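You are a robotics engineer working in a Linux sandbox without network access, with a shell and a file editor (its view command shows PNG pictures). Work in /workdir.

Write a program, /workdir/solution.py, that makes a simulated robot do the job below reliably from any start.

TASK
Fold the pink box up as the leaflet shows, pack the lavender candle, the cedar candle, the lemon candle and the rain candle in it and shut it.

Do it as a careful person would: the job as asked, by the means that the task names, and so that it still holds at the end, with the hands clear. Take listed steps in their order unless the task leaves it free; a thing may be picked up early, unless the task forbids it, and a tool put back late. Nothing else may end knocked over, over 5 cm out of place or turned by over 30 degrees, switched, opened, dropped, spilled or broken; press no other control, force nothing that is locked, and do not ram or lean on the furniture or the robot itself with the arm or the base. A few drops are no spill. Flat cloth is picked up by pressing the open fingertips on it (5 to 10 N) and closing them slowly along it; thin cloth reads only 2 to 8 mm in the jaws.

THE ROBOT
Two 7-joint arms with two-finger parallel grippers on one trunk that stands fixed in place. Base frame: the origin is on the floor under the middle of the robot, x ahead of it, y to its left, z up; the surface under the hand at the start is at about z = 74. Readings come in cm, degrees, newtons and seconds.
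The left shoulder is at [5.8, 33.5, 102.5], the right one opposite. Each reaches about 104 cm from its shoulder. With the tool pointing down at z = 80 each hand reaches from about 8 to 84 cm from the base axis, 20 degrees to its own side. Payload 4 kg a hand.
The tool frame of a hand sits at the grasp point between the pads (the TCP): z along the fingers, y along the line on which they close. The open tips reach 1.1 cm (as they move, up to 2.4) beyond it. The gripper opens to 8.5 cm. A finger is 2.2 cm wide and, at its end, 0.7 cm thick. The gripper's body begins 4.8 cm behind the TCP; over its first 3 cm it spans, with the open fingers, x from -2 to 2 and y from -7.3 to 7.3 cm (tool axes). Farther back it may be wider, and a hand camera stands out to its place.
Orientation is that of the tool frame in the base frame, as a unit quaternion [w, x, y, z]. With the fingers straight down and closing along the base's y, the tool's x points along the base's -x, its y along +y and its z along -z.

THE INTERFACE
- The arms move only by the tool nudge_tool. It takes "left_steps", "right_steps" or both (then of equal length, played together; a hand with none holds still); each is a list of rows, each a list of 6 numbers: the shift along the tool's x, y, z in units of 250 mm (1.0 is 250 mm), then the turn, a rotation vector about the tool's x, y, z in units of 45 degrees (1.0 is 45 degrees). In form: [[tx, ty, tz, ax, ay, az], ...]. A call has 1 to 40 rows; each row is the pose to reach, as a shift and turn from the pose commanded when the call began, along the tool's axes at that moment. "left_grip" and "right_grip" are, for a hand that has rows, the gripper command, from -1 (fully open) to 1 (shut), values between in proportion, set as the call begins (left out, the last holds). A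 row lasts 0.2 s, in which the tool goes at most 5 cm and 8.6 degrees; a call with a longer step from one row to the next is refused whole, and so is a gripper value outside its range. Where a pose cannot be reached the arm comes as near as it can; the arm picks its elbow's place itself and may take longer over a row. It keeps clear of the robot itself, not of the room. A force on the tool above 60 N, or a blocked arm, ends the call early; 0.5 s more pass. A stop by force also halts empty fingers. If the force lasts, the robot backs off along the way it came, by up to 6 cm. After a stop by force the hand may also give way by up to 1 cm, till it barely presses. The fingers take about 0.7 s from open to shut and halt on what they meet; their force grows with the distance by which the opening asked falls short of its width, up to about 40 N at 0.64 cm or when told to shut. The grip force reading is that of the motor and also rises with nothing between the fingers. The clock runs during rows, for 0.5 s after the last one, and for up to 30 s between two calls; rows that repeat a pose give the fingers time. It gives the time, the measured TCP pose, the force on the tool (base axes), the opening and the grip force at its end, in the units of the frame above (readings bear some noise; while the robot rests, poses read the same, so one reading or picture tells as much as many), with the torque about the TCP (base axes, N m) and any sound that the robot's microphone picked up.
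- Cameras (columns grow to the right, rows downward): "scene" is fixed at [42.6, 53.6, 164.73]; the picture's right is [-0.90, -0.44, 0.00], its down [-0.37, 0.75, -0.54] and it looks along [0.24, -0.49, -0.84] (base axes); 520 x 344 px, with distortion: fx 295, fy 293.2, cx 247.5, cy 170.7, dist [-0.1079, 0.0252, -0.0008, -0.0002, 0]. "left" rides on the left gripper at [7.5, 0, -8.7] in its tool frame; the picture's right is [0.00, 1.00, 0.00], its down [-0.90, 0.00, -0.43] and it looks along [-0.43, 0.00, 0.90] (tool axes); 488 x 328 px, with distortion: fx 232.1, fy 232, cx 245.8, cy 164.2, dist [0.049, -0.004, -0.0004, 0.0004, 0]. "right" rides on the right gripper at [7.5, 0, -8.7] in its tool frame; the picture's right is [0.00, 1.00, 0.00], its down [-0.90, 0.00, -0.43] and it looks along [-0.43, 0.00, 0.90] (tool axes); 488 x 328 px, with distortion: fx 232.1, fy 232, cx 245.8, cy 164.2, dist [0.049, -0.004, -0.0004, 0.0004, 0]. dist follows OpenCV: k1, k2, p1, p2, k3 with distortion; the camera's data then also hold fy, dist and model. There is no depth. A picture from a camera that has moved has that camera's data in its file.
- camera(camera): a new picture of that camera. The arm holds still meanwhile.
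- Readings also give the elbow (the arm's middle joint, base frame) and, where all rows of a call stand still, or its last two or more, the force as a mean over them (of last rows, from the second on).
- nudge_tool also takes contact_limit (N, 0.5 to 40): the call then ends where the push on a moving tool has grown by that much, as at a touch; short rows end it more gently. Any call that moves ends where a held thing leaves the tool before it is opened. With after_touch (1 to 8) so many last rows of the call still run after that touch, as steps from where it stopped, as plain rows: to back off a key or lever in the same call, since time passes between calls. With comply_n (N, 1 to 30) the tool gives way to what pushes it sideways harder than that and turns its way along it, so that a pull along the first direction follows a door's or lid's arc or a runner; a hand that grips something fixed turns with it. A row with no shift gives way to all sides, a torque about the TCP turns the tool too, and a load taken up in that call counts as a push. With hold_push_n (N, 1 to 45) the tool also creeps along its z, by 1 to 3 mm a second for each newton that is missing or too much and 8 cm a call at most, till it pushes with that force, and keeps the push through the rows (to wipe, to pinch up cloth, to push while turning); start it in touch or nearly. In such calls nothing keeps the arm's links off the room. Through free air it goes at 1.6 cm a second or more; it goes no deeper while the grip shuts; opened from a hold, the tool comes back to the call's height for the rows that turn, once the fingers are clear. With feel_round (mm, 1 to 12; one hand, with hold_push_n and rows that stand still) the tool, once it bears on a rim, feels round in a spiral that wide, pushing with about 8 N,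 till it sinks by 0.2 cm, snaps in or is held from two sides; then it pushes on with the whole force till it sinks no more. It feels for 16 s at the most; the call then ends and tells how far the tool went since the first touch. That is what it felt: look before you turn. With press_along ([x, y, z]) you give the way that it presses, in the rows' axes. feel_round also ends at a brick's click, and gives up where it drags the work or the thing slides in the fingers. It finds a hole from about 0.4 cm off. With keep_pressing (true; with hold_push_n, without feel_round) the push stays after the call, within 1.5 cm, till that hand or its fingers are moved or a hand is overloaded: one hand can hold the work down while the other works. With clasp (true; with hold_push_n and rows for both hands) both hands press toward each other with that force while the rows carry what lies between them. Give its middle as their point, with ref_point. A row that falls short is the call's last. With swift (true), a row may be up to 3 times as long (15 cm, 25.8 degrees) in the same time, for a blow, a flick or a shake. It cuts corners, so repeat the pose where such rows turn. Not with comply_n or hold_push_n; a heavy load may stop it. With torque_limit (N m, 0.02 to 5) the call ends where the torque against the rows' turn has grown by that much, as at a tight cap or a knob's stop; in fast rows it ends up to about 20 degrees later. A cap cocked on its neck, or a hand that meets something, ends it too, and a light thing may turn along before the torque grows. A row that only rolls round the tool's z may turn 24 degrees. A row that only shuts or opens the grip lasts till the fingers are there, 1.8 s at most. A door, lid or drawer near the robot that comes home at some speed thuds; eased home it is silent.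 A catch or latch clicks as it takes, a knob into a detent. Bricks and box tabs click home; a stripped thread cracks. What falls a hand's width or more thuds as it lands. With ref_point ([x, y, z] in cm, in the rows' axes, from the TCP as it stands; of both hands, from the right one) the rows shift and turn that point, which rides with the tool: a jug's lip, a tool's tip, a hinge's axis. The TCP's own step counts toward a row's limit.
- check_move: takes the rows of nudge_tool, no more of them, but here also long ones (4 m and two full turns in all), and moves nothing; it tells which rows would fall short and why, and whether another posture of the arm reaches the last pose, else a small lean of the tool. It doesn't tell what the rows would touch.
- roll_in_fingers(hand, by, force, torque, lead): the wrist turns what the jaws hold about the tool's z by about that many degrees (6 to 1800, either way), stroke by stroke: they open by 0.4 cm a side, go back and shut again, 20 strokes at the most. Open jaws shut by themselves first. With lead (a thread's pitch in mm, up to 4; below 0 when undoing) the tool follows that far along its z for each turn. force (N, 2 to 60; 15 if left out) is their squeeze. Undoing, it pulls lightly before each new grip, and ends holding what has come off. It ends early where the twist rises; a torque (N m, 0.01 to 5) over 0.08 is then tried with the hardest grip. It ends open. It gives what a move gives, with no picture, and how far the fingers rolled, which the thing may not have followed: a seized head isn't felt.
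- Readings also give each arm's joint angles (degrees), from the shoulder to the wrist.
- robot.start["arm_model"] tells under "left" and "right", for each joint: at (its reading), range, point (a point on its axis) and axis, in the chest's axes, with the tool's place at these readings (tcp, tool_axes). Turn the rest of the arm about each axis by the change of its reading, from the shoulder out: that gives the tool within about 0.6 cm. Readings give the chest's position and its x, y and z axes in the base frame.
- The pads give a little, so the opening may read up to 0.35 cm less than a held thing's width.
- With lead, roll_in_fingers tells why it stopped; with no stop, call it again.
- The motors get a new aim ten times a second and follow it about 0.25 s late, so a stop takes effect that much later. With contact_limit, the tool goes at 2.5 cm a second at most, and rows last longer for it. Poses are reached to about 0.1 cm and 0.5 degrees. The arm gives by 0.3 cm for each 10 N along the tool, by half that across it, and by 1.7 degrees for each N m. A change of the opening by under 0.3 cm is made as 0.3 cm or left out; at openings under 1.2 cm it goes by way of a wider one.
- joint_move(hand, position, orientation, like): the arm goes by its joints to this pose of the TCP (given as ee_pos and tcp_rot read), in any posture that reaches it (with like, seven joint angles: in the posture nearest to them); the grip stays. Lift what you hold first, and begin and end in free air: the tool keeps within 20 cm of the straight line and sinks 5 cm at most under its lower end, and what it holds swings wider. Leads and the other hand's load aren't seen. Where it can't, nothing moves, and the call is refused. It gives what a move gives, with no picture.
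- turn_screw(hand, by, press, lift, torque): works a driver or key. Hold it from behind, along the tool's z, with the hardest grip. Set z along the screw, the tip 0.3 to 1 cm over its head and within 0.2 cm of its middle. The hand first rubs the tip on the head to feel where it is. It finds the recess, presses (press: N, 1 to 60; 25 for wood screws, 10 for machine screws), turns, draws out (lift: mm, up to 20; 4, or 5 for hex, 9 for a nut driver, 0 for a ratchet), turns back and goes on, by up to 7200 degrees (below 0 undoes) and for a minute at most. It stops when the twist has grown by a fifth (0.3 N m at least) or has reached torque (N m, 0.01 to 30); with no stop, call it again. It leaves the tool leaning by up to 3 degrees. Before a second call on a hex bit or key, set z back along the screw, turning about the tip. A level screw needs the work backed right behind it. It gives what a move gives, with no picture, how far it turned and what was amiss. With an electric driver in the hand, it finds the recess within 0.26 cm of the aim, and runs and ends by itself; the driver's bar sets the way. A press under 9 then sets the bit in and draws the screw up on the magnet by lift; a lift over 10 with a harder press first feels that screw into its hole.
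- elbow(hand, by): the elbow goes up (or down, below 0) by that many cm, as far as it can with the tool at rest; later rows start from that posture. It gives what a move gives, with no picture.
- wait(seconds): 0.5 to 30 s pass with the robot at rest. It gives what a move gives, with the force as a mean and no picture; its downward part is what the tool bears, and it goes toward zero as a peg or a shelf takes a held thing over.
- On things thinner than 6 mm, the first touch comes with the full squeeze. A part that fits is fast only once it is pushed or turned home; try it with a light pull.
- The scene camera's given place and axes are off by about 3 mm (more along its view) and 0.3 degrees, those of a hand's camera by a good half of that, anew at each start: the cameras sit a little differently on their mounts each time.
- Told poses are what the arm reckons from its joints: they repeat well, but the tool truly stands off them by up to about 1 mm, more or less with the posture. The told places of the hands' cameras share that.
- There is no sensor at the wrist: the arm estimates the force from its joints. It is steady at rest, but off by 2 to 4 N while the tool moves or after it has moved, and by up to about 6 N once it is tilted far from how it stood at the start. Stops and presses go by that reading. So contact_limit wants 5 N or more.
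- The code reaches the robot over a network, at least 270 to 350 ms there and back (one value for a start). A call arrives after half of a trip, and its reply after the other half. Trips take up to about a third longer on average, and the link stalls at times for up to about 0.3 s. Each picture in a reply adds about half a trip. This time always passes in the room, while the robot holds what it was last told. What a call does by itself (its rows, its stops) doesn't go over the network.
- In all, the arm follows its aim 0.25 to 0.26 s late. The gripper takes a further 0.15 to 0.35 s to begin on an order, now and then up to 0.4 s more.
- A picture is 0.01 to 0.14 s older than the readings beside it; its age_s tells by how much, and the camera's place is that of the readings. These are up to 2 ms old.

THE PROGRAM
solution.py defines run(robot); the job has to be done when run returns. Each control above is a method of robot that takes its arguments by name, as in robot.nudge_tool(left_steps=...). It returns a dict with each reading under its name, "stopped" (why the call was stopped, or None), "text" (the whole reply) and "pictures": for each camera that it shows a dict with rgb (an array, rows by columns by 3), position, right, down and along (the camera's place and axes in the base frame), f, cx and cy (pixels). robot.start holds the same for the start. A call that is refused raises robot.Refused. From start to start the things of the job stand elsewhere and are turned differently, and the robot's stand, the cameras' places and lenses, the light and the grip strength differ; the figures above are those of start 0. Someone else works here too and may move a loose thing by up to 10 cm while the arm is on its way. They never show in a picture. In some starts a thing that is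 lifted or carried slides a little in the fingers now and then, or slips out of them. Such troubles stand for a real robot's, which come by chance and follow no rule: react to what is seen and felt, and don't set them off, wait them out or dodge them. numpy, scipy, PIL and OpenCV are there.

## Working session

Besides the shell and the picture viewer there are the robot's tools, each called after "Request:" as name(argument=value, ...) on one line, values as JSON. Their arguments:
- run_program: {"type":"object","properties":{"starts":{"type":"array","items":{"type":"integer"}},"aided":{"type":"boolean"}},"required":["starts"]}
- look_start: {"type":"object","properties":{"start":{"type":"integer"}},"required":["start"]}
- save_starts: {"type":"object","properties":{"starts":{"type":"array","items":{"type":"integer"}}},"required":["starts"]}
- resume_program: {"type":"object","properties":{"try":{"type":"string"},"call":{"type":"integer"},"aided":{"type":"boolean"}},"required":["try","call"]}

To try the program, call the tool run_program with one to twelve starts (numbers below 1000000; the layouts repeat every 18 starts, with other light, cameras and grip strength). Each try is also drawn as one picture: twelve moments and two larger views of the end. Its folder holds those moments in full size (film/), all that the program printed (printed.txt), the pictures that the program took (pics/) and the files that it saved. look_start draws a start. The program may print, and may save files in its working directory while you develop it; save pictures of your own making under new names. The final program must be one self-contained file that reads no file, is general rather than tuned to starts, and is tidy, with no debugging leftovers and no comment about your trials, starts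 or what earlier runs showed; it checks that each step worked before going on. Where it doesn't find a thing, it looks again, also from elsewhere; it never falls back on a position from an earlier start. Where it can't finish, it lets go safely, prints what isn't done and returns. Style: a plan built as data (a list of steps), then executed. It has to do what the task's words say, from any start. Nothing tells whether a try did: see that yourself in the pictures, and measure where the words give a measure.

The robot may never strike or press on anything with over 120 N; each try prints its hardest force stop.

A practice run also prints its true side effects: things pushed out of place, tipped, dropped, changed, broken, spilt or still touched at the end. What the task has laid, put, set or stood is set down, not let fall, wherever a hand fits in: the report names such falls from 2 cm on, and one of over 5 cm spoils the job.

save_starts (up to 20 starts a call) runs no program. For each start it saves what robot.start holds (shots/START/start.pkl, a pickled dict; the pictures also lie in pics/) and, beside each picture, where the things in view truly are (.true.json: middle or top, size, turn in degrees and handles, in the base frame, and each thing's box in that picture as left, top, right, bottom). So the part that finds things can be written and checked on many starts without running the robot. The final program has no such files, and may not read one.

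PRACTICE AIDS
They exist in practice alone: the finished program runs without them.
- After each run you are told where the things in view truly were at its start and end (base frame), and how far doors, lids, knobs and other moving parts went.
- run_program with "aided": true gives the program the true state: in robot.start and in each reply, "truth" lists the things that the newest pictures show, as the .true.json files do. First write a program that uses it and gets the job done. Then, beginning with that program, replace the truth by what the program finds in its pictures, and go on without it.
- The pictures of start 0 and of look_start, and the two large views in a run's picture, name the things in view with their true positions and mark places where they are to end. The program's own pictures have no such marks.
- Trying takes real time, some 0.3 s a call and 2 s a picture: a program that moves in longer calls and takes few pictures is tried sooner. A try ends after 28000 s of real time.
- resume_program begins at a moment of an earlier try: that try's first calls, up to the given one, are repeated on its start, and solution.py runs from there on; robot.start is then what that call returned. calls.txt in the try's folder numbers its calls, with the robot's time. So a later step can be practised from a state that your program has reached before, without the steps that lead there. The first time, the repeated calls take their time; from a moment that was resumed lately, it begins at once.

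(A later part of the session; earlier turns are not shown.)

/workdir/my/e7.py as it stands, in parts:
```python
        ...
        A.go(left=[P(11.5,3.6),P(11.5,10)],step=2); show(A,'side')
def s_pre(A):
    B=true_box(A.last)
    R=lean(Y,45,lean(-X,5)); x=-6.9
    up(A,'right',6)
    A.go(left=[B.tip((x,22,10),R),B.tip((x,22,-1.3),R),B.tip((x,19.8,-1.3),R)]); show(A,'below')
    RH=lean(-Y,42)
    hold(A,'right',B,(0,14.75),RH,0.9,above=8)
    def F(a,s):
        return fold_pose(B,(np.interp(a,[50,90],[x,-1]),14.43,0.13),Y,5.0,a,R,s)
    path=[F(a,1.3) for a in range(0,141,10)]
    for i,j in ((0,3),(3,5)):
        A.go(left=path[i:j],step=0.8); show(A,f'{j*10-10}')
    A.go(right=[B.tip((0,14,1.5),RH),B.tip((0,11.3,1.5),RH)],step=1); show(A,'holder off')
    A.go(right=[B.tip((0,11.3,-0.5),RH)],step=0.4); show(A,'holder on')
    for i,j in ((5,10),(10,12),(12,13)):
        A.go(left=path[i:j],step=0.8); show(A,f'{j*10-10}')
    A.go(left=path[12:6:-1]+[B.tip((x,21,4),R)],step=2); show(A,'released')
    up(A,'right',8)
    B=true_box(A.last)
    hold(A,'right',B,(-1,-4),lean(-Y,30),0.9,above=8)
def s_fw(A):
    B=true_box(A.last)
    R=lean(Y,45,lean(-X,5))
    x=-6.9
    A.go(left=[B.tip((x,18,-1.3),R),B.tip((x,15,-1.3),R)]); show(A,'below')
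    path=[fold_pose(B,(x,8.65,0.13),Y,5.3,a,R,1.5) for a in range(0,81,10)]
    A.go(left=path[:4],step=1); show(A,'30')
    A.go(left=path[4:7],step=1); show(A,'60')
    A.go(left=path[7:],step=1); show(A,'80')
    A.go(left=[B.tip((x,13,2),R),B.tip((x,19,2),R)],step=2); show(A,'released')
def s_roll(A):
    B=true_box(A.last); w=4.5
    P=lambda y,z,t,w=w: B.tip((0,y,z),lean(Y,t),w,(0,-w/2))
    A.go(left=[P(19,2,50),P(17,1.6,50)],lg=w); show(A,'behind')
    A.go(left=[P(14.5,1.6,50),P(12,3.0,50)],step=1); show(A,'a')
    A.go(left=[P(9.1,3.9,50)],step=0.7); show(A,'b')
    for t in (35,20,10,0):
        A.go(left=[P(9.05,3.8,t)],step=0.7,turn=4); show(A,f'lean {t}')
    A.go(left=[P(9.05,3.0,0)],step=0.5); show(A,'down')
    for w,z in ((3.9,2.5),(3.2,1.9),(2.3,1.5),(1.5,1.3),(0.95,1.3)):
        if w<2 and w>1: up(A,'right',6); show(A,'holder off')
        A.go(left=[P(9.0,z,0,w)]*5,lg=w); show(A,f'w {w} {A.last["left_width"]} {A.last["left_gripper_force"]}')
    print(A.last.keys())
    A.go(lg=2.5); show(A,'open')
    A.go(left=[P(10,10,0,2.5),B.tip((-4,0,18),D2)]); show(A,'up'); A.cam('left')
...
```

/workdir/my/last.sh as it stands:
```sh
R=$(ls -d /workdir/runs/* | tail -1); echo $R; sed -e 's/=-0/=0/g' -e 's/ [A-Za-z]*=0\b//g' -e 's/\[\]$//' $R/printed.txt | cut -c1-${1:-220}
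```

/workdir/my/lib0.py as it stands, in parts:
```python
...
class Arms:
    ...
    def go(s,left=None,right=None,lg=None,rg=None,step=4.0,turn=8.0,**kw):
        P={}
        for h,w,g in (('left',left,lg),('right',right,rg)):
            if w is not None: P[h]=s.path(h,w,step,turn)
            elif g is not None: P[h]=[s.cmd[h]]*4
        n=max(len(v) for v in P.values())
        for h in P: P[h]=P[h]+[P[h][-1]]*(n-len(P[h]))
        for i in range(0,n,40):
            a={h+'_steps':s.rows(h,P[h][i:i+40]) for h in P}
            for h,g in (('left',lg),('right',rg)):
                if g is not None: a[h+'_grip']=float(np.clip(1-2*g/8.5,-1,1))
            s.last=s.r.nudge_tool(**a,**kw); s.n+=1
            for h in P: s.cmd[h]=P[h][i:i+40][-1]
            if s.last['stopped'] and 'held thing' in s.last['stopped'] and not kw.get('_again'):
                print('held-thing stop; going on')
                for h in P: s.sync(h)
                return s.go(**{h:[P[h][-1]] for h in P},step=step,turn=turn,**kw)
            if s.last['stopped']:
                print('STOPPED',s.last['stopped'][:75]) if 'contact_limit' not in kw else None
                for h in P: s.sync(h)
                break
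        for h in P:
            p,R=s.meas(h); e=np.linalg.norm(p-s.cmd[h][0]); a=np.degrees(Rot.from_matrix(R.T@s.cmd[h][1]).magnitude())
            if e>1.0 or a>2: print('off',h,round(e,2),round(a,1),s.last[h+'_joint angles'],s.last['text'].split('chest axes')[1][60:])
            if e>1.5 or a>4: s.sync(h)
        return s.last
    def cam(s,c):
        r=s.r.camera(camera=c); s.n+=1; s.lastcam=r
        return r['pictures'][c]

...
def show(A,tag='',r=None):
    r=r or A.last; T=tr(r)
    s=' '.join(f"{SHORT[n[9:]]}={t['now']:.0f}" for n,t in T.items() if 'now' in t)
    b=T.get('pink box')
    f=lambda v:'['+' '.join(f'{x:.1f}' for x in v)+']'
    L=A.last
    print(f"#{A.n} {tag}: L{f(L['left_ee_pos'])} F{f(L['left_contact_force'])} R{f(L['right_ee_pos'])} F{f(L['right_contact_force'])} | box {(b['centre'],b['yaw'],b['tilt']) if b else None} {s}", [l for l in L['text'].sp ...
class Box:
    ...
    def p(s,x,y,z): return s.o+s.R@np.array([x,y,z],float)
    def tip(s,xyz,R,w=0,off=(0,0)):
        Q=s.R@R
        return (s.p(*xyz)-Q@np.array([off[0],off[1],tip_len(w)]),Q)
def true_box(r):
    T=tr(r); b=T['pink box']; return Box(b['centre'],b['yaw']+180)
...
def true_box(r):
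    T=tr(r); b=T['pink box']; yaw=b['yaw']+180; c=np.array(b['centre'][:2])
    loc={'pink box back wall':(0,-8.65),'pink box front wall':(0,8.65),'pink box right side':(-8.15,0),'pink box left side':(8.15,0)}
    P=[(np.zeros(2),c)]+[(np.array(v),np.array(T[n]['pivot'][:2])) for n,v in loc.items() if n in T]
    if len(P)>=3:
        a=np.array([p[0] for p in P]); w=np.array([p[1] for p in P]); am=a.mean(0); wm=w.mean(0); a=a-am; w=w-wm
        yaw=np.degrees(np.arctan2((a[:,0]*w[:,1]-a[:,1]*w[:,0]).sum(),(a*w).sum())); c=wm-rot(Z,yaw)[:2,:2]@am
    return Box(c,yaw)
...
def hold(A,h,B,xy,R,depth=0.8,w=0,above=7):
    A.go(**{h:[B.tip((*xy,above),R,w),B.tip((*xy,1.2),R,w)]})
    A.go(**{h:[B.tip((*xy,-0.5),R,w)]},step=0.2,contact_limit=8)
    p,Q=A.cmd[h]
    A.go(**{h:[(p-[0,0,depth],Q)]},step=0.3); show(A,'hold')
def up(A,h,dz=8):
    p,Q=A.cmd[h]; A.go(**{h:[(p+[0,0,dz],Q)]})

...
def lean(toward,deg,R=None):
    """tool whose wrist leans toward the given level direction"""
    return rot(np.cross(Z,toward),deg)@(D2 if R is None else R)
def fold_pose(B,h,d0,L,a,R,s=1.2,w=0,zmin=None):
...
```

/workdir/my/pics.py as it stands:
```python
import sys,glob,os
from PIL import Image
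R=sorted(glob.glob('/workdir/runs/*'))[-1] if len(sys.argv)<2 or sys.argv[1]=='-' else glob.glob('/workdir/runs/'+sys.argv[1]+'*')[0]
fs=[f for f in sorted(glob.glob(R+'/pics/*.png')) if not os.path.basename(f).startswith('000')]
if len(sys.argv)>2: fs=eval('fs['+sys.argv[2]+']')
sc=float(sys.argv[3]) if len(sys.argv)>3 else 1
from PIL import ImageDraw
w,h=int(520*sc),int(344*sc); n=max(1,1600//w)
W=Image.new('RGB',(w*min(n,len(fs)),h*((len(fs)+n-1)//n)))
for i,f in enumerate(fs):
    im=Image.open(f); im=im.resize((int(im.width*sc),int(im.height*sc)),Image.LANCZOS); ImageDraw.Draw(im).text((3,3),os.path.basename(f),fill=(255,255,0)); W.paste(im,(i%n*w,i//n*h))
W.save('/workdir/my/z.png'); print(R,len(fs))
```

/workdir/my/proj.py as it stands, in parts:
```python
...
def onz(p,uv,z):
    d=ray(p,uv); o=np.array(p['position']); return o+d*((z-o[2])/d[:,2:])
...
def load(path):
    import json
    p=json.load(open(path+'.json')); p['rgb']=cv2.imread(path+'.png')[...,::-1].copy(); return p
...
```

View /workdir/runs/014_start0/film.png

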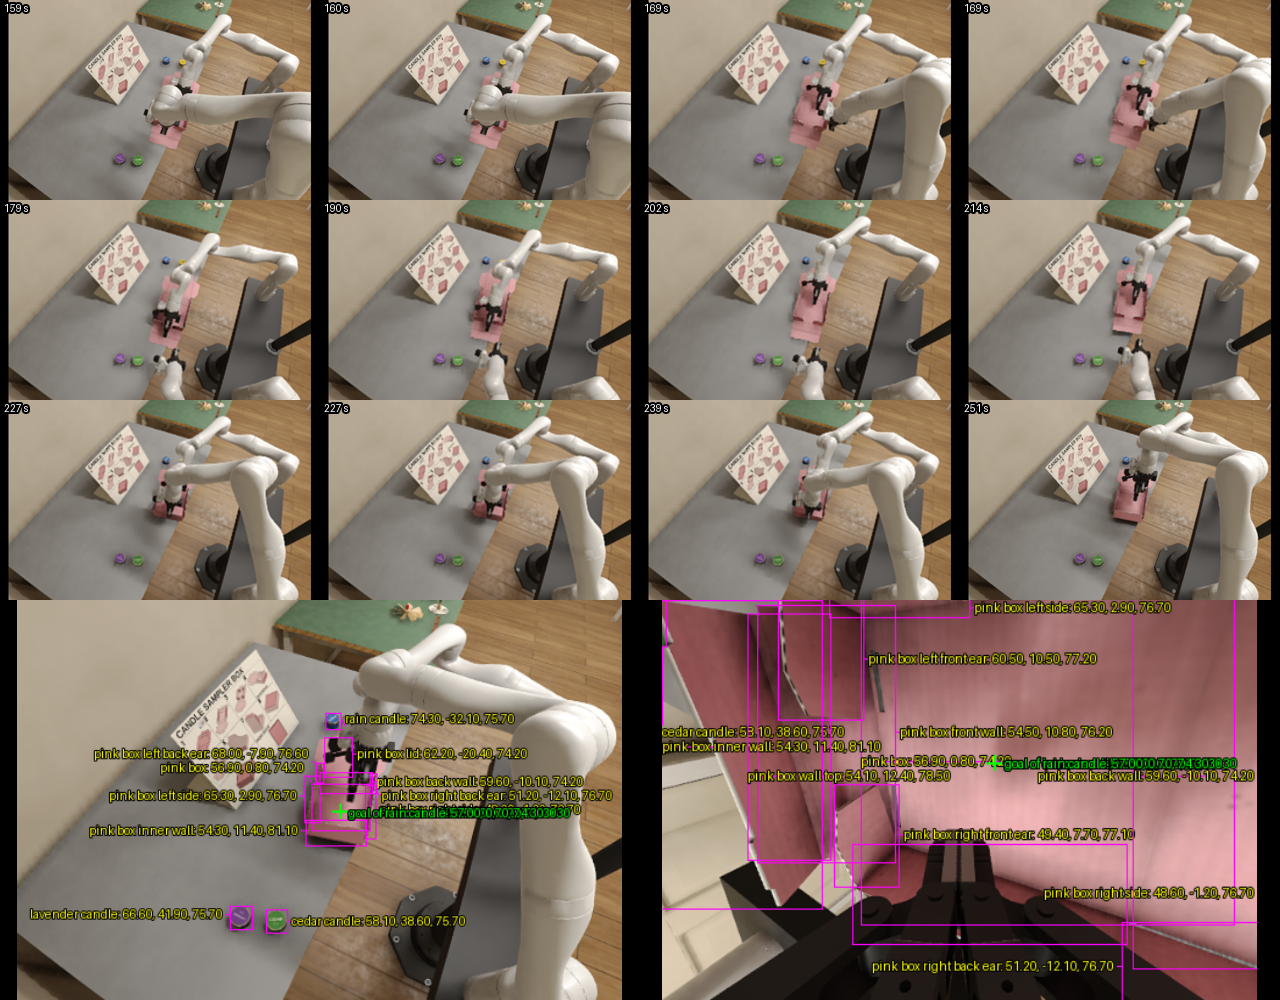

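```bash
cd /workdir; python3 - <<'EOF'
s=open('my/e7.py').read()
a=s.index('def s_pre'); b=s.index('def s_roll')
s=s[:a]+'''def s_pre(A):
    B=true_box(A.last)
    R=lean(Y,45,lean(-X,8)); x=-7.2
    up(A,'right',6)
    F=lambda a,x,s=1.3: fold_pose(B,(x,14.43,0.13),Y,5.0,a,R,s)
    out=lambda P,d: (P[0]+B.R@np.array(d),P[1])
    A.go(left=[B.tip((x,22,10),R),out(F(-10,x),(0,3,0)),F(-10,x)]); show(A,'below')
    RH=lean(-Y,42)
    hold(A,'right',B,(0,14.75),RH,0.9,above=8)
    path=[F(a,x) for a in range(0,41,10)]
    A.go(left=path,step=0.8); show(A,'40')
    A.go(left=path[::-1]+[out(F(0,x),(0,3,0)),out(F(0,x),(0,3,3))],step=1.5); show(A,'released')
    B=true_box(A.last)
    A.go(right=[B.tip((0,14.4,2),RH),B.tip((0,11.3,1.5),RH)],step=1); show(A,'holder off')
    A.go(right=[B.tip((0,11.3,-0.5),RH)],step=0.4); show(A,'holder on')
    B=true_box(A.last)
    A.go(left=[out(F(0,x),(0,3,0)),F(0,x)])
    path=[F(a,np.interp(a,[50,90],[x,-1])) for a in range(0,141,10)]
    for i,j in ((0,5),(5,10),(10,12),(12,13)):
        A.go(left=path[i:j],step=0.8); show(A,f'{j*10-10}')
    A.go(left=path[12:6:-1]+[B.tip((x,21,4),R)],step=2); show(A,'released')
    up(A,'right',8)
    B=true_box(A.last)
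    hold(A,'right',B,(-1,-4),lean(-Y,30),0.9,above=8)
def s_fw(A):
    B=true_box(A.last)
    R=lean(Y,45,lean(-X,8)); x=-7.2
    out=lambda P,d: (P[0]+B.R@np.array(d),P[1])
    path=[fold_pose(B,(x,8.65,0.13),Y,5.9,a,R,1.5) for a in range(-10,71,10)]
    A.go(left=[out(path[0],(0,3,0)),path[0]]); show(A,'below')
    A.go(left=path[:5],step=1); show(A,'30')
    A.go(left=path[5:],step=1); show(A,'70')
    A.go(left=path[:4:-1]+[B.tip((x,19,2),R)],step=2); show(A,'released')
'''+s[b:]
a=s.index("    for t in (35,20,10,0)"); b=s.index("    A.go(lg=2.5)")
s=s[:a]+'''    for t in (35,20,5):
        A.go(left=[P(9.05,3.8,t)],step=0.7,turn=4); show(A,f'lean {t}')
    A.go(left=[P(9.2,3.8,-10)],step=0.5,turn=4); show(A,'lean -10')
    for w,z,t in ((3.9,3.0,-8),(3.2,2.2,-5),(2.3,1.6,-2),(1.5,1.3,0),(0.95,1.3,0)):
        if w<2 and w>1: up(A,'right',6); show(A,'holder off')
        A.go(left=[P(9.0-t*0.045,z,t,w)]*5,lg=w); show(A,f'w {w} {A.last["left_width"]} {A.last["left_gripper_force"]}')
'''+s[b:]
open('my/e7.py','w').write(s)
EOF
cat my/lib0.py my/e7.py > solution.py
```

```text
(no output)
```

Request:
resume_program(try="011_start0", call=74, aided=true)

```text
start 0: the program ran to its end; ended at 251 s after 45 calls; force stops 0; side effects: none; picture: runs/015_start0/film.png
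truly, at the start (base frame, cm): pink box middle [66.9, 6.4, 74.1], turned -179.0 degrees; lavender candle middle [66.6, 41.9, 75.7], turned 0.0 degrees; pink box inside top [66.9, 6.3, 74.3], turned -179.0 degrees; cedar candle middle [58.1, 38.6, 75.7], turned -152.0 degrees; lemon candle middle [62.7, -34.8, 75.7], turned -153.0 degrees; rain candle middle [74.3, -32.1, 75.7], turned 71.0 degrees; pink box right lid wing middle [57.5, -15.9, 74.1], turned to 0.0 degrees (shut 90.0, open 0.0); pink box right front ear middle [56.1, 17.6, 74.1], turned to -0.0 degrees (shut 90.0, open 0.0); pink box right back ear middle [56.3, -4.8, 74.1], turned to 0.0 degrees (shut 90.0, open 0.0); pink box lid middle [67.2, -15.5, 74.1], turned to 0.0 degrees (shut 90.0, open 0.0); pink box lid flap middle [67.3, -25.7, 74.1], turned to 0.0 degrees (shut 90.0, open 0.0); pink box inner wall middle [66.7, 23.4, 74.1], turned to -0.0 degrees (shut 90.0, open 0.0); pink box back wall middle [67.0, -4.8, 74.1], turned to -0.0 degrees (shut 90.0, open 0.0); pink box wall top middle [66.8, 20.6, 74.1], turned to -0.0 degrees (shut 90.0, open 0.0); pink box front wall middle [66.8, 17.7, 74.1], turned to -0.0 degrees (shut 90.0, open 0.0); pink box right side middle [56.2, 6.3, 74.1], turned to -0.0 degrees (shut 90.0, open 0.0)
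truly, at the end (base frame, cm): pink box middle [53.2, 5.1, 74.2], turned -163.0 degrees; lavender candle middle [66.6, 41.9, 75.7], turned 0.0 degrees; pink box inside top [53.2, 4.9, 74.3], turned -163.0 degrees; cedar candle middle [58.1, 38.6, 75.7], turned -152.0 degrees; rain candle middle [74.3, -32.1, 75.7], turned 71.0 degrees; pink box back wall middle [56.4, -5.6, 74.2], turned to -0.4 degrees (shut 90.0, open 0.0); pink box left side middle [61.5, 7.6, 76.7], turned to 78.5 degrees (shut 90.0, open 0.0); pink box right side middle [45.0, 2.6, 76.7], turned to 80.8 degrees (shut 90.0, open 0.0); pink box left back ear middle [64.7, -3.1, 76.7], turned to -0.2 degrees (shut 90.0, open 0.0); pink box right back ear middle [48.2, -8.1, 76.7], turned to -0.9 degrees (shut 90.0, open 0.0); pink box inner wall middle [50.5, 14.1, 79.9], turned to 47.9 degrees (shut 90.0, open 0.0); pink box left front ear middle [56.3, 14.9, 77.2], turned to 86.3 degrees (shut 90.0, open 0.0); pink box right front ear middle [45.3, 11.6, 77.1], turned to 87.7 degrees (shut 90.0, open 0.0); pink box front wall middle [50.2, 14.9, 76.2], turned to 51.4 degrees (shut 90.0, open 0.0); pink box wall top middle [49.8, 16.4, 78.5], turned to 55.5 degrees (shut 90.0, open 0.0); pink box lid middle [59.5, -15.8, 75.2], turned to 7.6 degrees (shut 90.0, open 0.0)
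truly, parts that move: pink box right lid wing turns from 90 (shut) to 0 (open) degrees: 0 at the start, 0 to 0 on the way, -0 at the end; pink box right front ear turns from 90 (shut) to 0 (open) degrees: -0 at the start, -0 to 99.6 on the way, 87.7 at the end; pink box right back ear turns from 90 (shut) to 0 (open) degrees: 0 at the start, -1.2 to 0 on the way, -0.9 at the end; pink box lid turns from 90 (shut) to 0 (open) degrees: 0 at the start, -0.1 to 7.6 on the way, 7.6 at the end; pink box lid flap turns from 90 (shut) to 0 (open) degrees: 0 at the start, 0 to 0 on the way, 0 at the end; pink box inner wall turns from 90 (shut) to 0 (open) degrees: -0 at the start, -0 to 89.4 on the way, 47.9 at the end; pink box back wall turns from 90 (shut) to 0 (open) degrees: -0 at the start, -0.4 to 0.1 on the way, -0.4 at the end; pink box wall top turns from 90 (shut) to 0 (open) degrees: -0 at the start, -0 to 97.7 on the way, 55.5 at the end
09 N', 'stops so far: 2']
#36 lean -10: L[53.5 12.4 79.9] F[0.5 1.5 4.5] R[55.1 0.7 76.5] F[-1.8 -2.1 18.1] | box ([54.9, 6.1, 74.1], -168.0, 0) WT=90 IW=32 FW=91 nFE=94 fFE=94 BW=0 nS=89 nBE=-1 fS=89 fBE=-0 ['hardest press of base, trunk or arm so far: 109 N', 'stops so far: 2']
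#37 w 3.9 3.92 0.5: L[53.4 12.8 79.3] F[1.2 -0.6 3.5] R[55.1 0.7 76.5] F[-1.7 -2.0 18.6] | box ([54.9, 6.1, 74.1], -168.0, 0) WT=97 IW=35 FW=90 nFE=92 fFE=92 BW=0 nS=90 nBE=-1 fS=90 fBE=-0 ['hardest press of base, trunk or arm so far: 109 N', 'stops so far: 2']
#38 w 3.2 3.08 1.4: L[53.4 13.2 78.6] F[2.0 -2.5 1.5] R[55.1 0.7 76.5] F[-1.5 -2.0 18.5] | box ([54.9, 6.1, 74.1], -168.0, 0) WT=98 IW=49 FW=90 nFE=91 fFE=90 BW=0 nS=90 nBE=-1 fS=90 fBE=-0 ['hardest press of base, trunk or arm so far: 109 N', 'stops so far: 2']
#39 w 2.3 2.4 2.2: L[53.3 13.5 78.1] F[2.5 -1.9 3.6] R[55.1 0.7 76.5] F[-1.3 -1.6 18.2] | box ([54.9, 6.1, 74.1], -168.0, 0) WT=97 IW=60 FW=90 nFE=90 fFE=90 BW=0 nS=90 nBE=-1 fS=90 fBE=-0 ['hardest press of base, trunk or arm so far: 109 N', 'stops so far: 2']
off right 1.05 0.6 [-13.4, 84.1, -89.2, 81.6, 66.4, 65.1, -52.8] t press of base, trunk or arm so far: 109 N
stops so far: 2
#40 holder off: L[53.3 13.6 78.1] F[1.7 -1.4 3.9] R[54.9 0.7 81.4] F[-0.7 -1.0 0.4] | box ([54.9, 6.2, 74.1], -168.0, 0) WT=97 IW=60 FW=90 nFE=90 fFE=90 BW=0 nS=90 nBE=-1 fS=90 fBE=-0 ['hardest press of base, trunk or arm so far: 109 N', 'stops so far: 2']
#41 w 1.5 1.96 21.5: L[53.2 14.1 78.1] F[-1.6 -0.5 6.1] R[54.9 0.7 81.4] F[-0.7 -0.9 0.4] | box ([54.9, 6.4, 74.1], -168.0, 0) WT=87 IW=77 FW=89 nFE=90 fFE=90 BW=0 nBE=-1 nS=89 fS=89 fBE=-0 ['hardest press of base, trunk or arm so far: 109 N', 'stops so far: 2']
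#42 w 0.95 1.68 32.8: L[53.2 14.2 78.1] F[-1.6 -0.8 6.0] R[54.9 0.7 81.4] F[-0.8 -0.8 0.4] | box ([54.9, 6.4, 74.1], -168.0, 0) IW=89 WT=79 FW=89 nFE=90 fFE=90 BW=0 nBE=-1 nS=88 fS=88 fBE=-0 ['hardest press of base, trunk or arm so far: 109 N', 'stops so far: 2']
#43 open: L[53.2 14.2 78.2] F[-0.5 0.9 0.1] R[55.0 0.7 81.4] F[-1.0 -0.9 0.4] | box ([54.8, 6.8, 74.2], -168.0, 0) IW=80 WT=76 FW=88 nFE=90 fFE=90 BW=0 nBE=-1 nS=88 fS=88 fBE=-0 ['hardest press of base, trunk or arm so far: 109 N', 'stops so far: 2']
#44 up: L[51.0 5.2 94.4] F[-0.8 1.0 -0.2] R[55.0 0.7 81.4] F[0.1 -0.1 0.5] | box ([53.2, 5.1, 74.2], -163.0, 0) BW=-0 fS=79 nS=81 fBE=-0 nBE=-1 IW=48 fFE=86 nFE=88 FW=51 WT=56 ['hardest press of base, trunk or arm so far: 109 N', 'stops so far: 2']
== end of s_roll call 45
```

```bash
cd /workdir; sh my/last.sh 330 | sed -e 's/| box//' -e 's/ [nf]BE=-1//g'| tail -n +7; python3 my/pics.py - -1: 1.5
```

```text
STOPPED stopped in row 10 (left hand): the arm was blocked (upper arm on something 
#8 below: L[42.8 28.1 75.8] F[-3.4 3.8 2.9] R[52.1 0.2 81.6] F[-0.1 -1.5 -0.7]  ([53.5, 6.2, 74.1], -172.0, 0) nS=81 fS=78 nFE=88 fFE=86 ['the left upper arm leant on something, up to 114 N', 'hardest press of base, trunk or arm so far: 109 N', 'stops so far: 1', 'stopped in row 10 (left hand): the arm was blocked (u
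#11 hold: L[42.8 28.1 75.8] F[0.0 3.6 -1.4] R[51.8 19.1 76.4] F[-1.7 -4.8 13.4]  ([53.6, 6.1, 74.2], -172.0, 0) nFE=88 fFE=86 nS=81 fS=78 ['the left upper arm leant on something, up to 10 N', 'hardest press of base, trunk or arm so far: 109 N', 'stops so far: 1']
#12 40: L[43.5 24.7 77.3] F[-2.5 9.1 -4.8] R[52.0 18.9 76.4] F[-0.1 -7.1 14.2]  ([54.5, 6.1, 74.2], -169.0, 0) WT=10 IW=28 nFE=88 fFE=86 nS=81 fS=78 ['hardest press of base, trunk or arm so far: 109 N', 'stops so far: 1']
STOPPED stopped in row 9 (left hand): the arm was blocked (upper arm on something o
#13 released: L[42.6 26.1 74.2] F[-0.1 4.2 -1.2] R[52.0 19.0 76.4] F[-0.1 -1.2 2.2]  ([54.5, 6.2, 74.2], -169.0, 0) IW=11 nFE=88 fFE=86 nS=81 fS=78 ['the left upper arm leant on something, up to 55 N', 'hardest press of base, trunk or arm so far: 109 N', 'stops so far: 2', 'stopped in row 9 (left hand): the arm was b
#14 holder off: L[42.6 26.1 74.2] F[-0.3 4.2 -1.8] R[52.8 15.6 78.1] F[-1.0 0.5 0.4]  ([54.4, 6.2, 74.2], -169.0, 0) fFE=86 nFE=88 IW=11 fS=78 nS=81 ['hardest press of base, trunk or arm so far: 109 N', 'stops so far: 2']
off right 1.06 1.0 [-1.5, 94.1, -87.8, 75.6, 70.4, 49.4, -54.4] 
hardest press of base, trunk or arm so far: 109 N
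stops so far: 2
#15 holder on: L[42.6 26.1 74.2] F[-0.3 4.2 -1.8] R[52.8 15.7 76.3] F[-0.9 -1.6 3.5]  ([54.5, 6.2, 74.2], -169.0, 0) fFE=86 nFE=88 IW=11 fS=78 nS=81 ['hardest press of base, trunk or arm so far: 109 N', 'stops so far: 2']
#17 40: L[43.4 23.9 77.3] F[-1.3 5.4 -4.9] R[52.8 15.7 76.5] F[-1.9 -2.9 6.9]  ([54.6, 6.2, 74.2], -169.0, 0) FW=4 WT=13 fFE=86 nFE=88 IW=24 fS=78 nS=81 ['hardest press of base, trunk or arm so far: 109 N', 'stops so far: 2']
#18 90: L[50.1 21.8 79.6] F[-4.7 6.4 -4.1] R[53.0 15.6 76.5] F[-0.3 -3.0 6.2]  ([54.8, 6.0, 74.1], -169.0, 0) FW=5 IW=26 WT=56 nFE=88 fFE=86 nS=81 fS=78 ['hardest press of base, trunk or arm so far: 109 N', 'stops so far: 2']
#19 110: L[50.4 20.5 79.5] F[-2.2 7.3 -1.2] R[53.0 15.6 76.5] F[-0.1 -2.7 5.3]  ([54.8, 6.0, 74.1], -169.0, 0) FW=4 IW=26 WT=78 nFE=88 fFE=86 nS=81 fS=78 ['hardest press of base, trunk or arm so far: 109 N', 'stops so far: 2']
#20 120: L[50.5 20.0 79.3] F[-2.3 8.5 -1.7] R[53.0 15.6 76.4] F[-0.1 -3.0 4.8]  ([54.8, 6.0, 74.2], -169.0, 0) FW=2 IW=25 WT=89 nFE=88 fFE=86 nS=81 fS=78 ['hardest press of base, trunk or arm so far: 109 N', 'stops so far: 2']
#21 released: L[42.9 27.1 79.8] F[0.2 2.5 -2.2] R[52.9 15.6 76.4] F[-0.2 -2.6 4.0]  ([54.8, 6.0, 74.2], -168.0, 0) WT=44 IW=12 nFE=88 fFE=86 nS=81 fS=78 ['hardest press of base, trunk or arm so far: 109 N', 'stops so far: 2']
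off right 1.76 0.9 [-13.8, 88.2, -85.9, 82.2, 69.2, 61.0, -51.3] , 1.0]]
hardest press of base, trunk or arm so far: 109 N
stops so far: 2
#25 hold: L[42.9 27.1 79.7] F[0.2 2.9 -2.2] R[55.0 0.6 76.5] F[-4.1 -4.6 19.1]  ([54.8, 6.0, 74.1], -168.0, 0) nS=81 fS=78 IW=12 WT=44 nFE=88 fFE=86 ['hardest press of base, trunk or arm so far: 109 N', 'stops so far: 2']
== end of s_pre call 25
#26 below: L[44.4 19.5 72.9] F[-1.4 5.9 -0.7] R[55.0 0.6 76.5] F[-3.8 -4.4 19.2]  ([54.8, 6.0, 74.1], -168.0, 0) WT=62 nFE=88 FW=2 IW=15 nS=81 fS=78 fFE=86 ['hardest press of base, trunk or arm so far: 109 N', 'stops so far: 2']
#27 30: L[44.5 19.0 76.8] F[-0.2 4.6 -5.8] R[55.1 0.7 76.5] F[-3.3 -3.8 19.0]  ([54.8, 6.0, 74.1], -168.0, 0) nFE=88 WT=44 IW=12 FW=33 nS=81 fS=78 fFE=86 ['hardest press of base, trunk or arm so far: 109 N', 'stops so far: 2']
#28 70: L[45.0 16.6 79.3] F[-1.5 6.3 -4.4] R[55.1 0.7 76.5] F[-2.9 -3.5 18.8]  ([54.9, 6.0, 74.1], -168.0, 0) nFE=88 WT=44 FW=72 IW=12 nS=81 fS=78 fFE=86 ['hardest press of base, trunk or arm so far: 109 N', 'stops so far: 2']
#29 released: L[43.3 24.8 77.8] F[0.1 2.4 -1.2] R[55.1 0.7 76.5] F[-2.8 -3.7 18.9]  ([54.9, 6.1, 74.1], -168.0, 0) nS=81 WT=44 fS=78 IW=12 nFE=88 FW=34 fFE=86 ['hardest press of base, trunk or arm so far: 109 N', 'stops so far: 2']
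== end of s_fw call 29
#30 behind: L[51.4 22.9 78.8] F[-0.6 4.2 -2.8] R[55.1 0.7 76.5] F[-2.7 -2.8 18.6]  ([54.9, 6.1, 74.1], -168.0, 0) IW=12 WT=44 FW=34 nS=81 nFE=88 fFE=86 fS=78 ['hardest press of base, trunk or arm so far: 109 N', 'stops so far: 2']
#31 a: L[52.3 18.1 80.1] F[-1.4 6.5 -1.4] R[55.1 0.7 76.5] F[-2.4 -3.0 18.8]  ([54.9, 6.1, 74.1], -168.0, 0) WT=61 IW=14 FW=66 nFE=88 fFE=86 nS=81 fS=78 ['hardest press of base, trunk or arm so far: 109 N', 'stops so far: 2']
#32 b: L[52.9 15.3 81.0] F[-2.9 7.6 -2.1] R[55.1 0.7 76.5] F[-2.4 -3.0 18.6]  ([54.9, 6.1, 74.1], -168.0, 0) WT=53 IW=14 FW=82 nFE=88 fFE=90 nS=81 fS=78 ['hardest press of base, trunk or arm so far: 109 N', 'stops so far: 2']
#33 lean 35: L[53.1 14.3 81.0] F[-1.2 4.8 2.3] R[55.1 0.7 76.5] F[-2.0 -2.3 18.1]  ([54.9, 6.1, 74.1], -168.0, 0) WT=56 IW=21 FW=88 nFE=94 fFE=100 nS=82 fS=80 ['hardest press of base, trunk or arm so far: 109 N', 'stops so far: 2']
#34 lean 20: L[53.3 13.6 80.9] F[-1.7 5.3 4.0] R[55.1 0.7 76.5] F[-1.9 -2.7 18.4]  ([54.9, 6.1, 74.1], -168.0, 0) WT=64 IW=25 FW=91 nFE=100 fFE=107 nS=85 fS=85 ['hardest press of base, trunk or arm so far: 109 N', 'stops so far: 2']
#35 lean 5: L[53.5 12.7 80.8] F[-1.3 0.7 7.5] R[55.1 0.7 76.5] F[-1.9 -2.3 18.4]  ([54.9, 6.1, 74.1], -168.0, 0) WT=64 IW=37 FW=91 nFE=99 fFE=107 nS=86 fS=88 ['hardest press of base, trunk or arm so far: 109 N', 'stops so far: 2']
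#36 lean -10: L[53.5 12.4 79.9] F[0.5 1.5 4.5] R[55.1 0.7 76.5] F[-1.8 -2.1 18.1]  ([54.9, 6.1, 74.1], -168.0, 0) WT=90 IW=32 FW=91 nFE=94 fFE=94 nS=89 fS=89 ['hardest press of base, trunk or arm so far: 109 N', 'stops so far: 2']
#37 w 3.9 3.92 0.5: L[53.4 12.8 79.3] F[1.2 -0.6 3.5] R[55.1 0.7 76.5] F[-1.7 -2.0 18.6]  ([54.9, 6.1, 74.1], -168.0, 0) WT=97 IW=35 FW=90 nFE=92 fFE=92 nS=90 fS=90 ['hardest press of base, trunk or arm so far: 109 N', 'stops so far: 2']
#38 w 3.2 3.08 1.4: L[53.4 13.2 78.6] F[2.0 -2.5 1.5] R[55.1 0.7 76.5] F[-1.5 -2.0 18.5]  ([54.9, 6.1, 74.1], -168.0, 0) WT=98 IW=49 FW=90 nFE=91 fFE=90 nS=90 fS=90 ['hardest press of base, trunk or arm so far: 109 N', 'stops so far: 2']
#39 w 2.3 2.4 2.2: L[53.3 13.5 78.1] F[2.5 -1.9 3.6] R[55.1 0.7 76.5] F[-1.3 -1.6 18.2]  ([54.9, 6.1, 74.1], -168.0, 0) WT=97 IW=60 FW=90 nFE=90 fFE=90 nS=90 fS=90 ['hardest press of base, trunk or arm so far: 109 N', 'stops so far: 2']
off right 1.05 0.6 [-13.4, 84.1, -89.2, 81.6, 66.4, 65.1, -52.8] t press of base, trunk or arm so far: 109 N
stops so far: 2
#40 holder off: L[53.3 13.6 78.1] F[1.7 -1.4 3.9] R[54.9 0.7 81.4] F[-0.7 -1.0 0.4]  ([54.9, 6.2, 74.1], -168.0, 0) WT=97 IW=60 FW=90 nFE=90 fFE=90 nS=90 fS=90 ['hardest press of base, trunk or arm so far: 109 N', 'stops so far: 2']
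#41 w 1.5 1.96 21.5: L[53.2 14.1 78.1] F[-1.6 -0.5 6.1] R[54.9 0.7 81.4] F[-0.7 -0.9 0.4]  ([54.9, 6.4, 74.1], -168.0, 0) WT=87 IW=77 FW=89 nFE=90 fFE=90 nS=89 fS=89 ['hardest press of base, trunk or arm so far: 109 N', 'stops so far: 2']
#42 w 0.95 1.68 32.8: L[53.2 14.2 78.1] F[-1.6 -0.8 6.0] R[54.9 0.7 81.4] F[-0.8 -0.8 0.4]  ([54.9, 6.4, 74.1], -168.0, 0) IW=89 WT=79 FW=89 nFE=90 fFE=90 nS=88 fS=88 ['hardest press of base, trunk or arm so far: 109 N', 'stops so far: 2']
#43 open: L[53.2 14.2 78.2] F[-0.5 0.9 0.1] R[55.0 0.7 81.4] F[-1.0 -0.9 0.4]  ([54.8, 6.8, 74.2], -168.0, 0) IW=80 WT=76 FW=88 nFE=90 fFE=90 nS=88 fS=88 ['hardest press of base, trunk or arm so far: 109 N', 'stops so far: 2']
#44 up: L[51.0 5.2 94.4] F[-0.8 1.0 -0.2] R[55.0 0.7 81.4] F[0.1 -0.1 0.5]  ([53.2, 5.1, 74.2], -163.0, 0) fS=79 nS=81 IW=48 fFE=86 nFE=88 FW=51 WT=56 ['hardest press of base, trunk or arm so far: 109 N', 'stops so far: 2']
== end of s_roll call 45
/workdir/runs/015_start0 1
```

```bash
cd /workdir; grep -A2 "^#8 " runs/015_start0/printed.txt | cut -c150-700; ls runs/015_start0/film; python3 - <<'EOF'
from PIL import Image
import glob
fs=sorted(glob.glob('/workdir/runs/015_start0/film/*.png'))
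ims=[Image.open(f) for f in fs[2:8]]
w,h=ims[0].size; print(w,h)
W=Image.new('RGB',(w*3,h*2))
for i,im in enumerate(ims): W.paste(im,(i%3*w,i//3*h))
W.save('/workdir/my/z.png')
EOF
```

```text
0 fS=78 FW=0 nFE=88 fFE=86 ['the left upper arm leant on something, up to 114 N', 'hardest press of base, trunk or arm so far: 109 N', 'stops so far: 1', 'stopped in row 10 (left hand): the arm was blocked (upper arm on something outside); the commanded pose is now the measured one']
=81 fS=78 BW=-0 nBE=-1 fBE=-0 ['the left upper arm leant on something, up to 10 N', 'hardest press of base, trunk or arm so far: 109 N', 'stops so far: 1']
S=81 fS=78 BW=0 nBE=-1 fBE=-0 ['hardest press of base, trunk or arm so far: 109 N', 'stops so far: 1']
00_159s.png
01_160s.png
02_169s.png
03_178s.png
04_190s.png
05_202s.png
06_202s.png
07_213s.png
08_224s.png
09_237s.png
10_250s.png
11_251s.png
640 400
```

View /workdir/my/z.png

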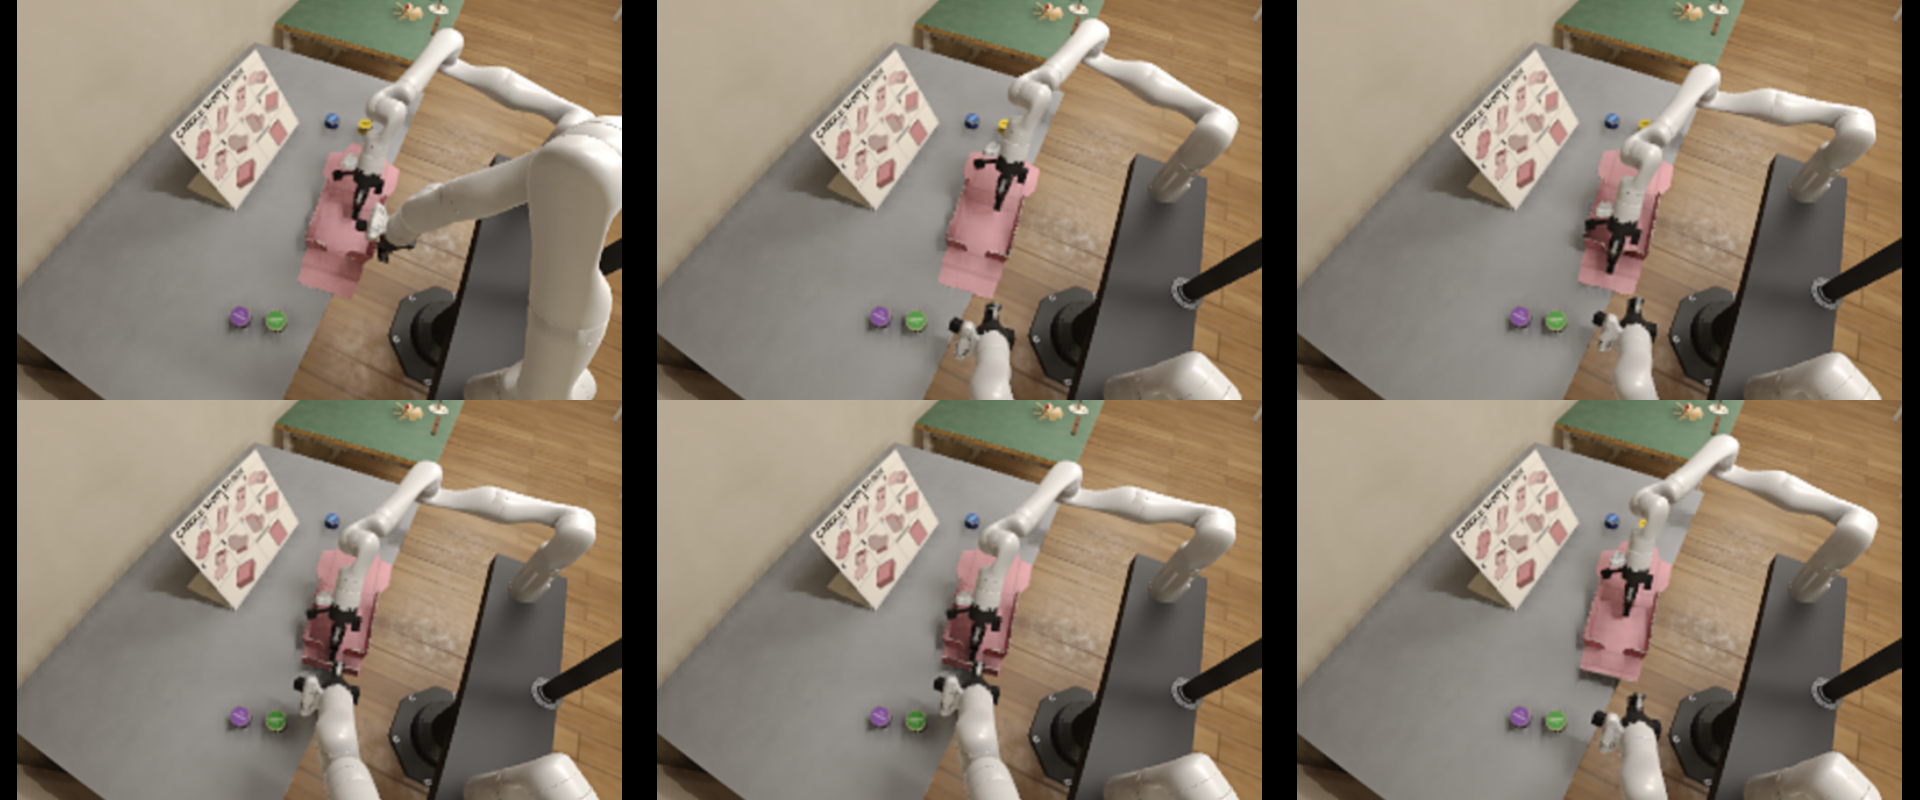

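```bash
cd /workdir; python3 - <<'EOF'
import sys; sys.path.insert(0,'my')
from proj import *
import glob
f=sorted(glob.glob('runs/011_start0/pics/*left.png'))[-1][:-4]; p=load(f); print(f,p['position'])
print(onz(p,[(27,147),(65,303)],0))
from PIL import Image
ims=[Image.open(f'shots/{s}/pics/000_left.png') for s in range(18)]
W=Image.new('RGB',(325*6,218*3))
for i,im in enumerate(ims): W.paste(im.resize((325,218)),(i%6*325,i//6*218))
W.save('my/z.png')
ims=[Image.open(f'shots/{s}/pics/000_scene.png') for s in range(18)]
W=Image.new('RGB',(400*5,265*4))
for i,im in enumerate(ims): W.paste(im.resize((400,265)),(i%5*400,i//5*265))
W.save('my/z2.png')
import pickle
for s in range(18):
    S=pickle.load(open(f'shots/{s}/start.pkl','rb')); print(s,S['left_elbow'],S['right_elbow'],S['chest position'],np.round(S['pictures']['scene']['position']))
EOF
```

```text
runs/011_start0/pics/095_left [58.67, 24.0, 100.79]
[[ 18.78382216  75.87196915   0.        ]
 [-65.57062418  75.79675466   0.        ]]
0 [20.69, 38.91, 141.51] [28.11, -37.21, 138.01] [-0.0, 0.0, 102.48] [ 43.  54. 165.]
1 [27.29, 35.0, 138.71] [8.29, -36.0, 144.4] [0.0, 0.0, 102.5] [  33. -127.  160.]
2 [28.1, 45.29, 136.1] [28.1, -33.91, 138.31] [-0.01, -0.0, 102.48] [ 51.  42. 182.]
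3 [21.69, 37.39, 141.3] [20.3, -44.19, 140.49] [-0.0, -0.0, 102.48] [  49. -119.  180.]
4 [21.12, 31.11, 141.71] [26.59, -40.19, 138.5] [-0.01, -0.01, 102.49] [  28. -119.  208.]
5 [24.71, 43.61, 138.6] [18.82, -41.49, 141.7] [0.0, 0.02, 102.47] [ 38. -55. 165.]
6 [28.72, 51.4, 132.8] [28.7, -32.19, 137.91] [-0.0, 0.0, 102.48] [ 61.  71. 152.]
7 [22.2, 36.29, 141.21] [22.2, -41.5, 140.41] [0.0, -0.0, 102.48] [  -9. -108.  221.]
8 [20.81, 35.91, 141.8] [28.2, -31.08, 138.2] [0.01, -0.01, 102.48] [ 45. -73. 154.]
9 [23.19, 36.41, 140.7] [28.5, -36.99, 137.88] [0.02, 0.0, 102.47] [ 30.  72. 140.]
10 [16.61, 33.09, 143.2] [23.1, -41.5, 140.0] [-0.01, -0.01, 102.46] [ 60.  54. 168.]
11 [25.6, 36.7, 139.51] [20.42, -43.71, 140.49] [-0.01, -0.02, 102.48] [ 34. -73. 170.]
12 [28.69, 51.71, 132.68] [20.4, -34.11, 142.0] [0.0, -0.01, 102.47] [ 18. -57. 140.]
13 [25.61, 37.71, 139.4] [26.51, -39.2, 138.69] [0.03, 0.01, 102.5] [ 43. -62. 166.]
14 [27.39, 54.69, 131.6] [20.88, -32.5, 141.81] [0.03, 0.0, 102.47] [ 58. -77. 144.]
15 [27.52, 36.0, 138.49] [19.01, -34.8, 142.5] [0.01, 0.0, 102.48] [ 44. -65. 167.]
16 [21.2, 42.21, 140.62] [20.59, -30.38, 141.91] [0.0, 0.0, 102.5] [ 12. -55. 144.]
17 [25.1, 41.49, 138.99] [19.09, -35.28, 142.41] [-0.0, -0.01, 102.5] [ 61. -75. 150.]
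```

View /workdir/my/z2.png

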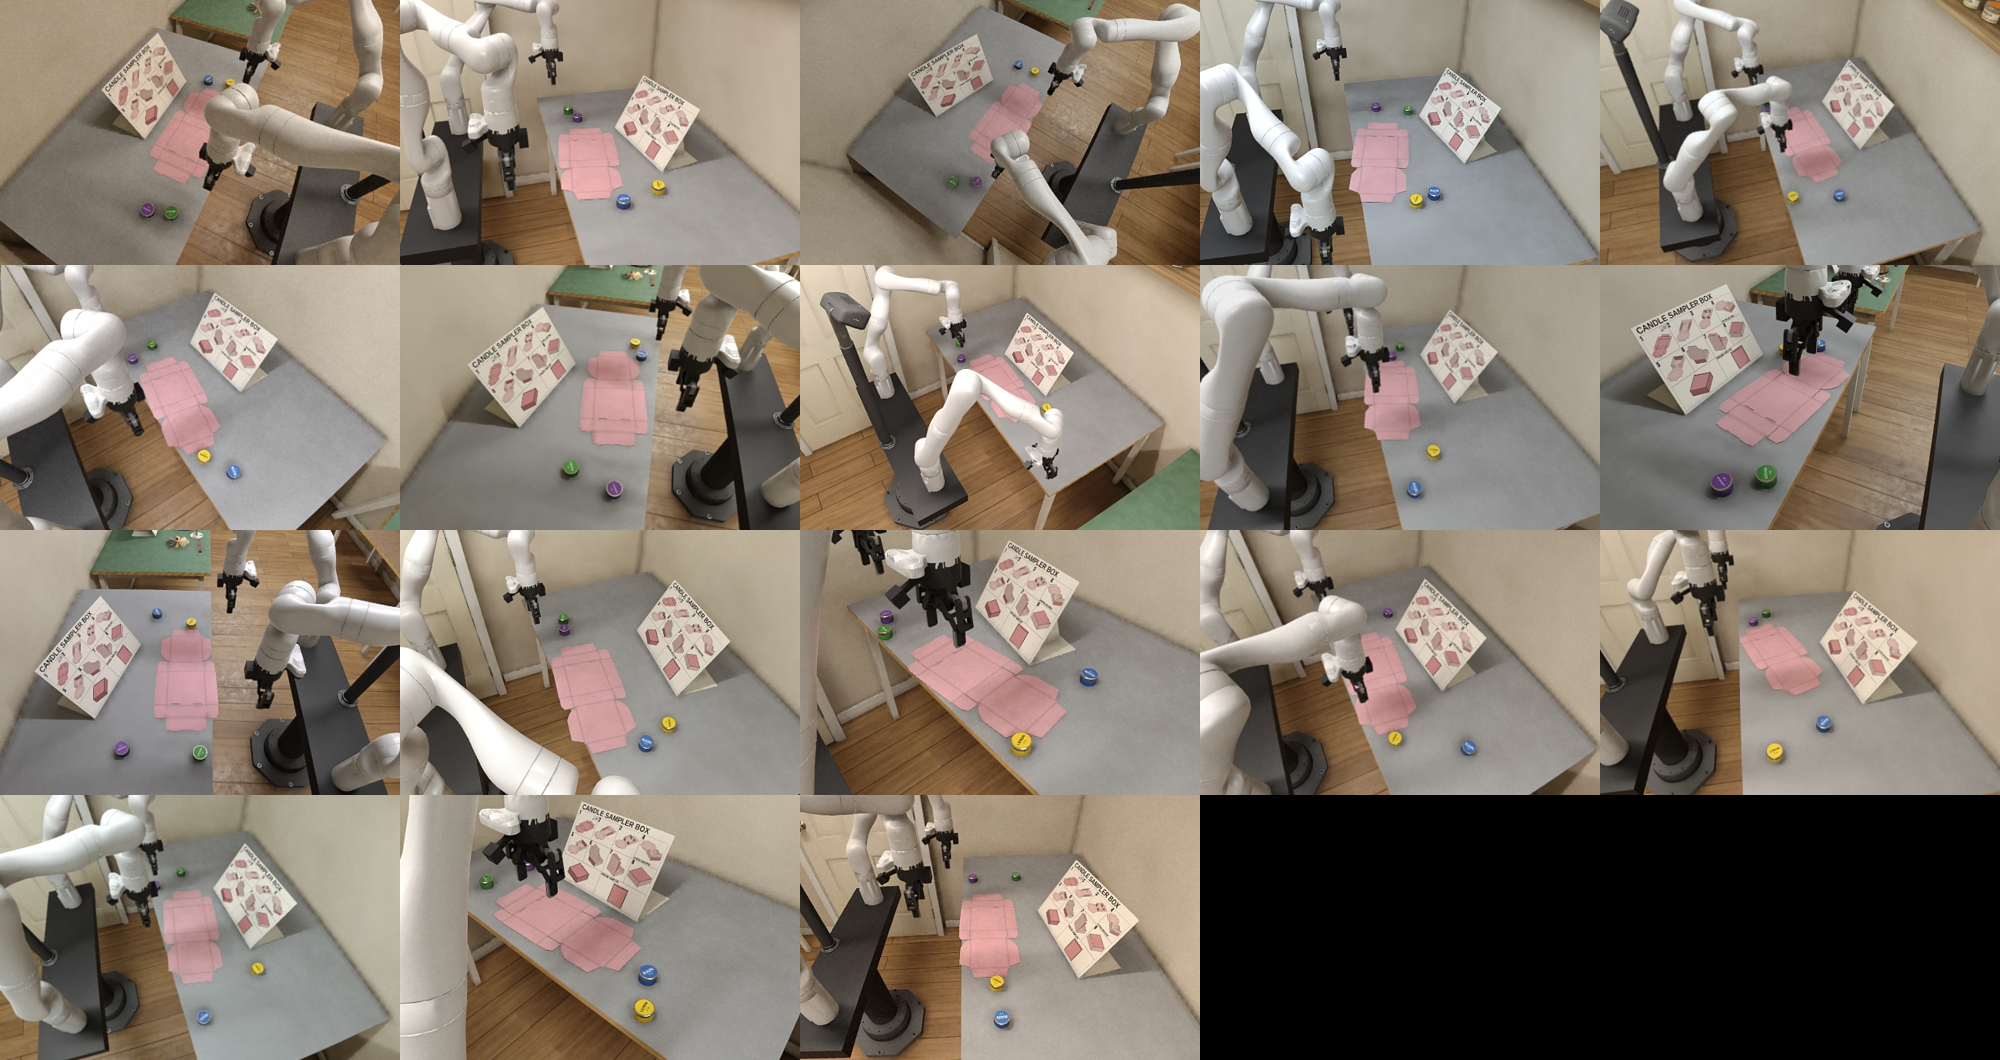

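```bash
cd /workdir; python3 - <<'EOF'
s=open('my/lib0.py').read()
s=s.replace("'left joints','right joints'))","'left joints','right joints','hardest','stops so far'))")
s=s.replace("""| box {(b['centre'],b['yaw'],b['tilt']) if b else None} {s}\"""","""E{f(L['left_elbow'])} | {(b['centre'],b['yaw'],b['tilt']) if b else None} {s}\"""")
s=s.replace(""",s.last['text'].split('chest axes')[1][60:])""",")")
open('my/lib0.py','w').write(s)
EOF
cat > my/e8.py <<'EOF'
def run(robot):
    A=Arms(robot)
    B=true_box(A.last)
    P=lambda y,z,t,w: B.tip((0,y,z),lean(Y,t),w,(0,-w/2))
    A.go(left=[P(9.1,0.7,-4,2.3)]); show(A,'low')
    up(A,'right',6); show(A,'holder off')
    for w,z,t in ((1.9,0.65,-1),(1.5,0.6,3),(1.2,0.6,7),(0.9,0.6,10),(0.9,0.6,0)):
        A.go(left=[P(9.0,z,t,w)]*6,lg=w); show(A,f'w {w} {A.last["left_width"]} {A.last["left_gripper_force"]}')
    A.go(lg=2.5); show(A,'open')
    A.go(left=[P(9.8,10,0,2.5)]); show(A,'up')
    A.last=robot.elbow(hand='left',by=20); show(A,'elbow'); print(A.last['left_joint angles'])
    A.go(left=[B.tip((-6,2,12),lean(-Y,15))]); show(A,'look'); A.cam('left')
EOF
cat my/lib0.py my/e8.py > solution.py
```

```text
(no output)
```

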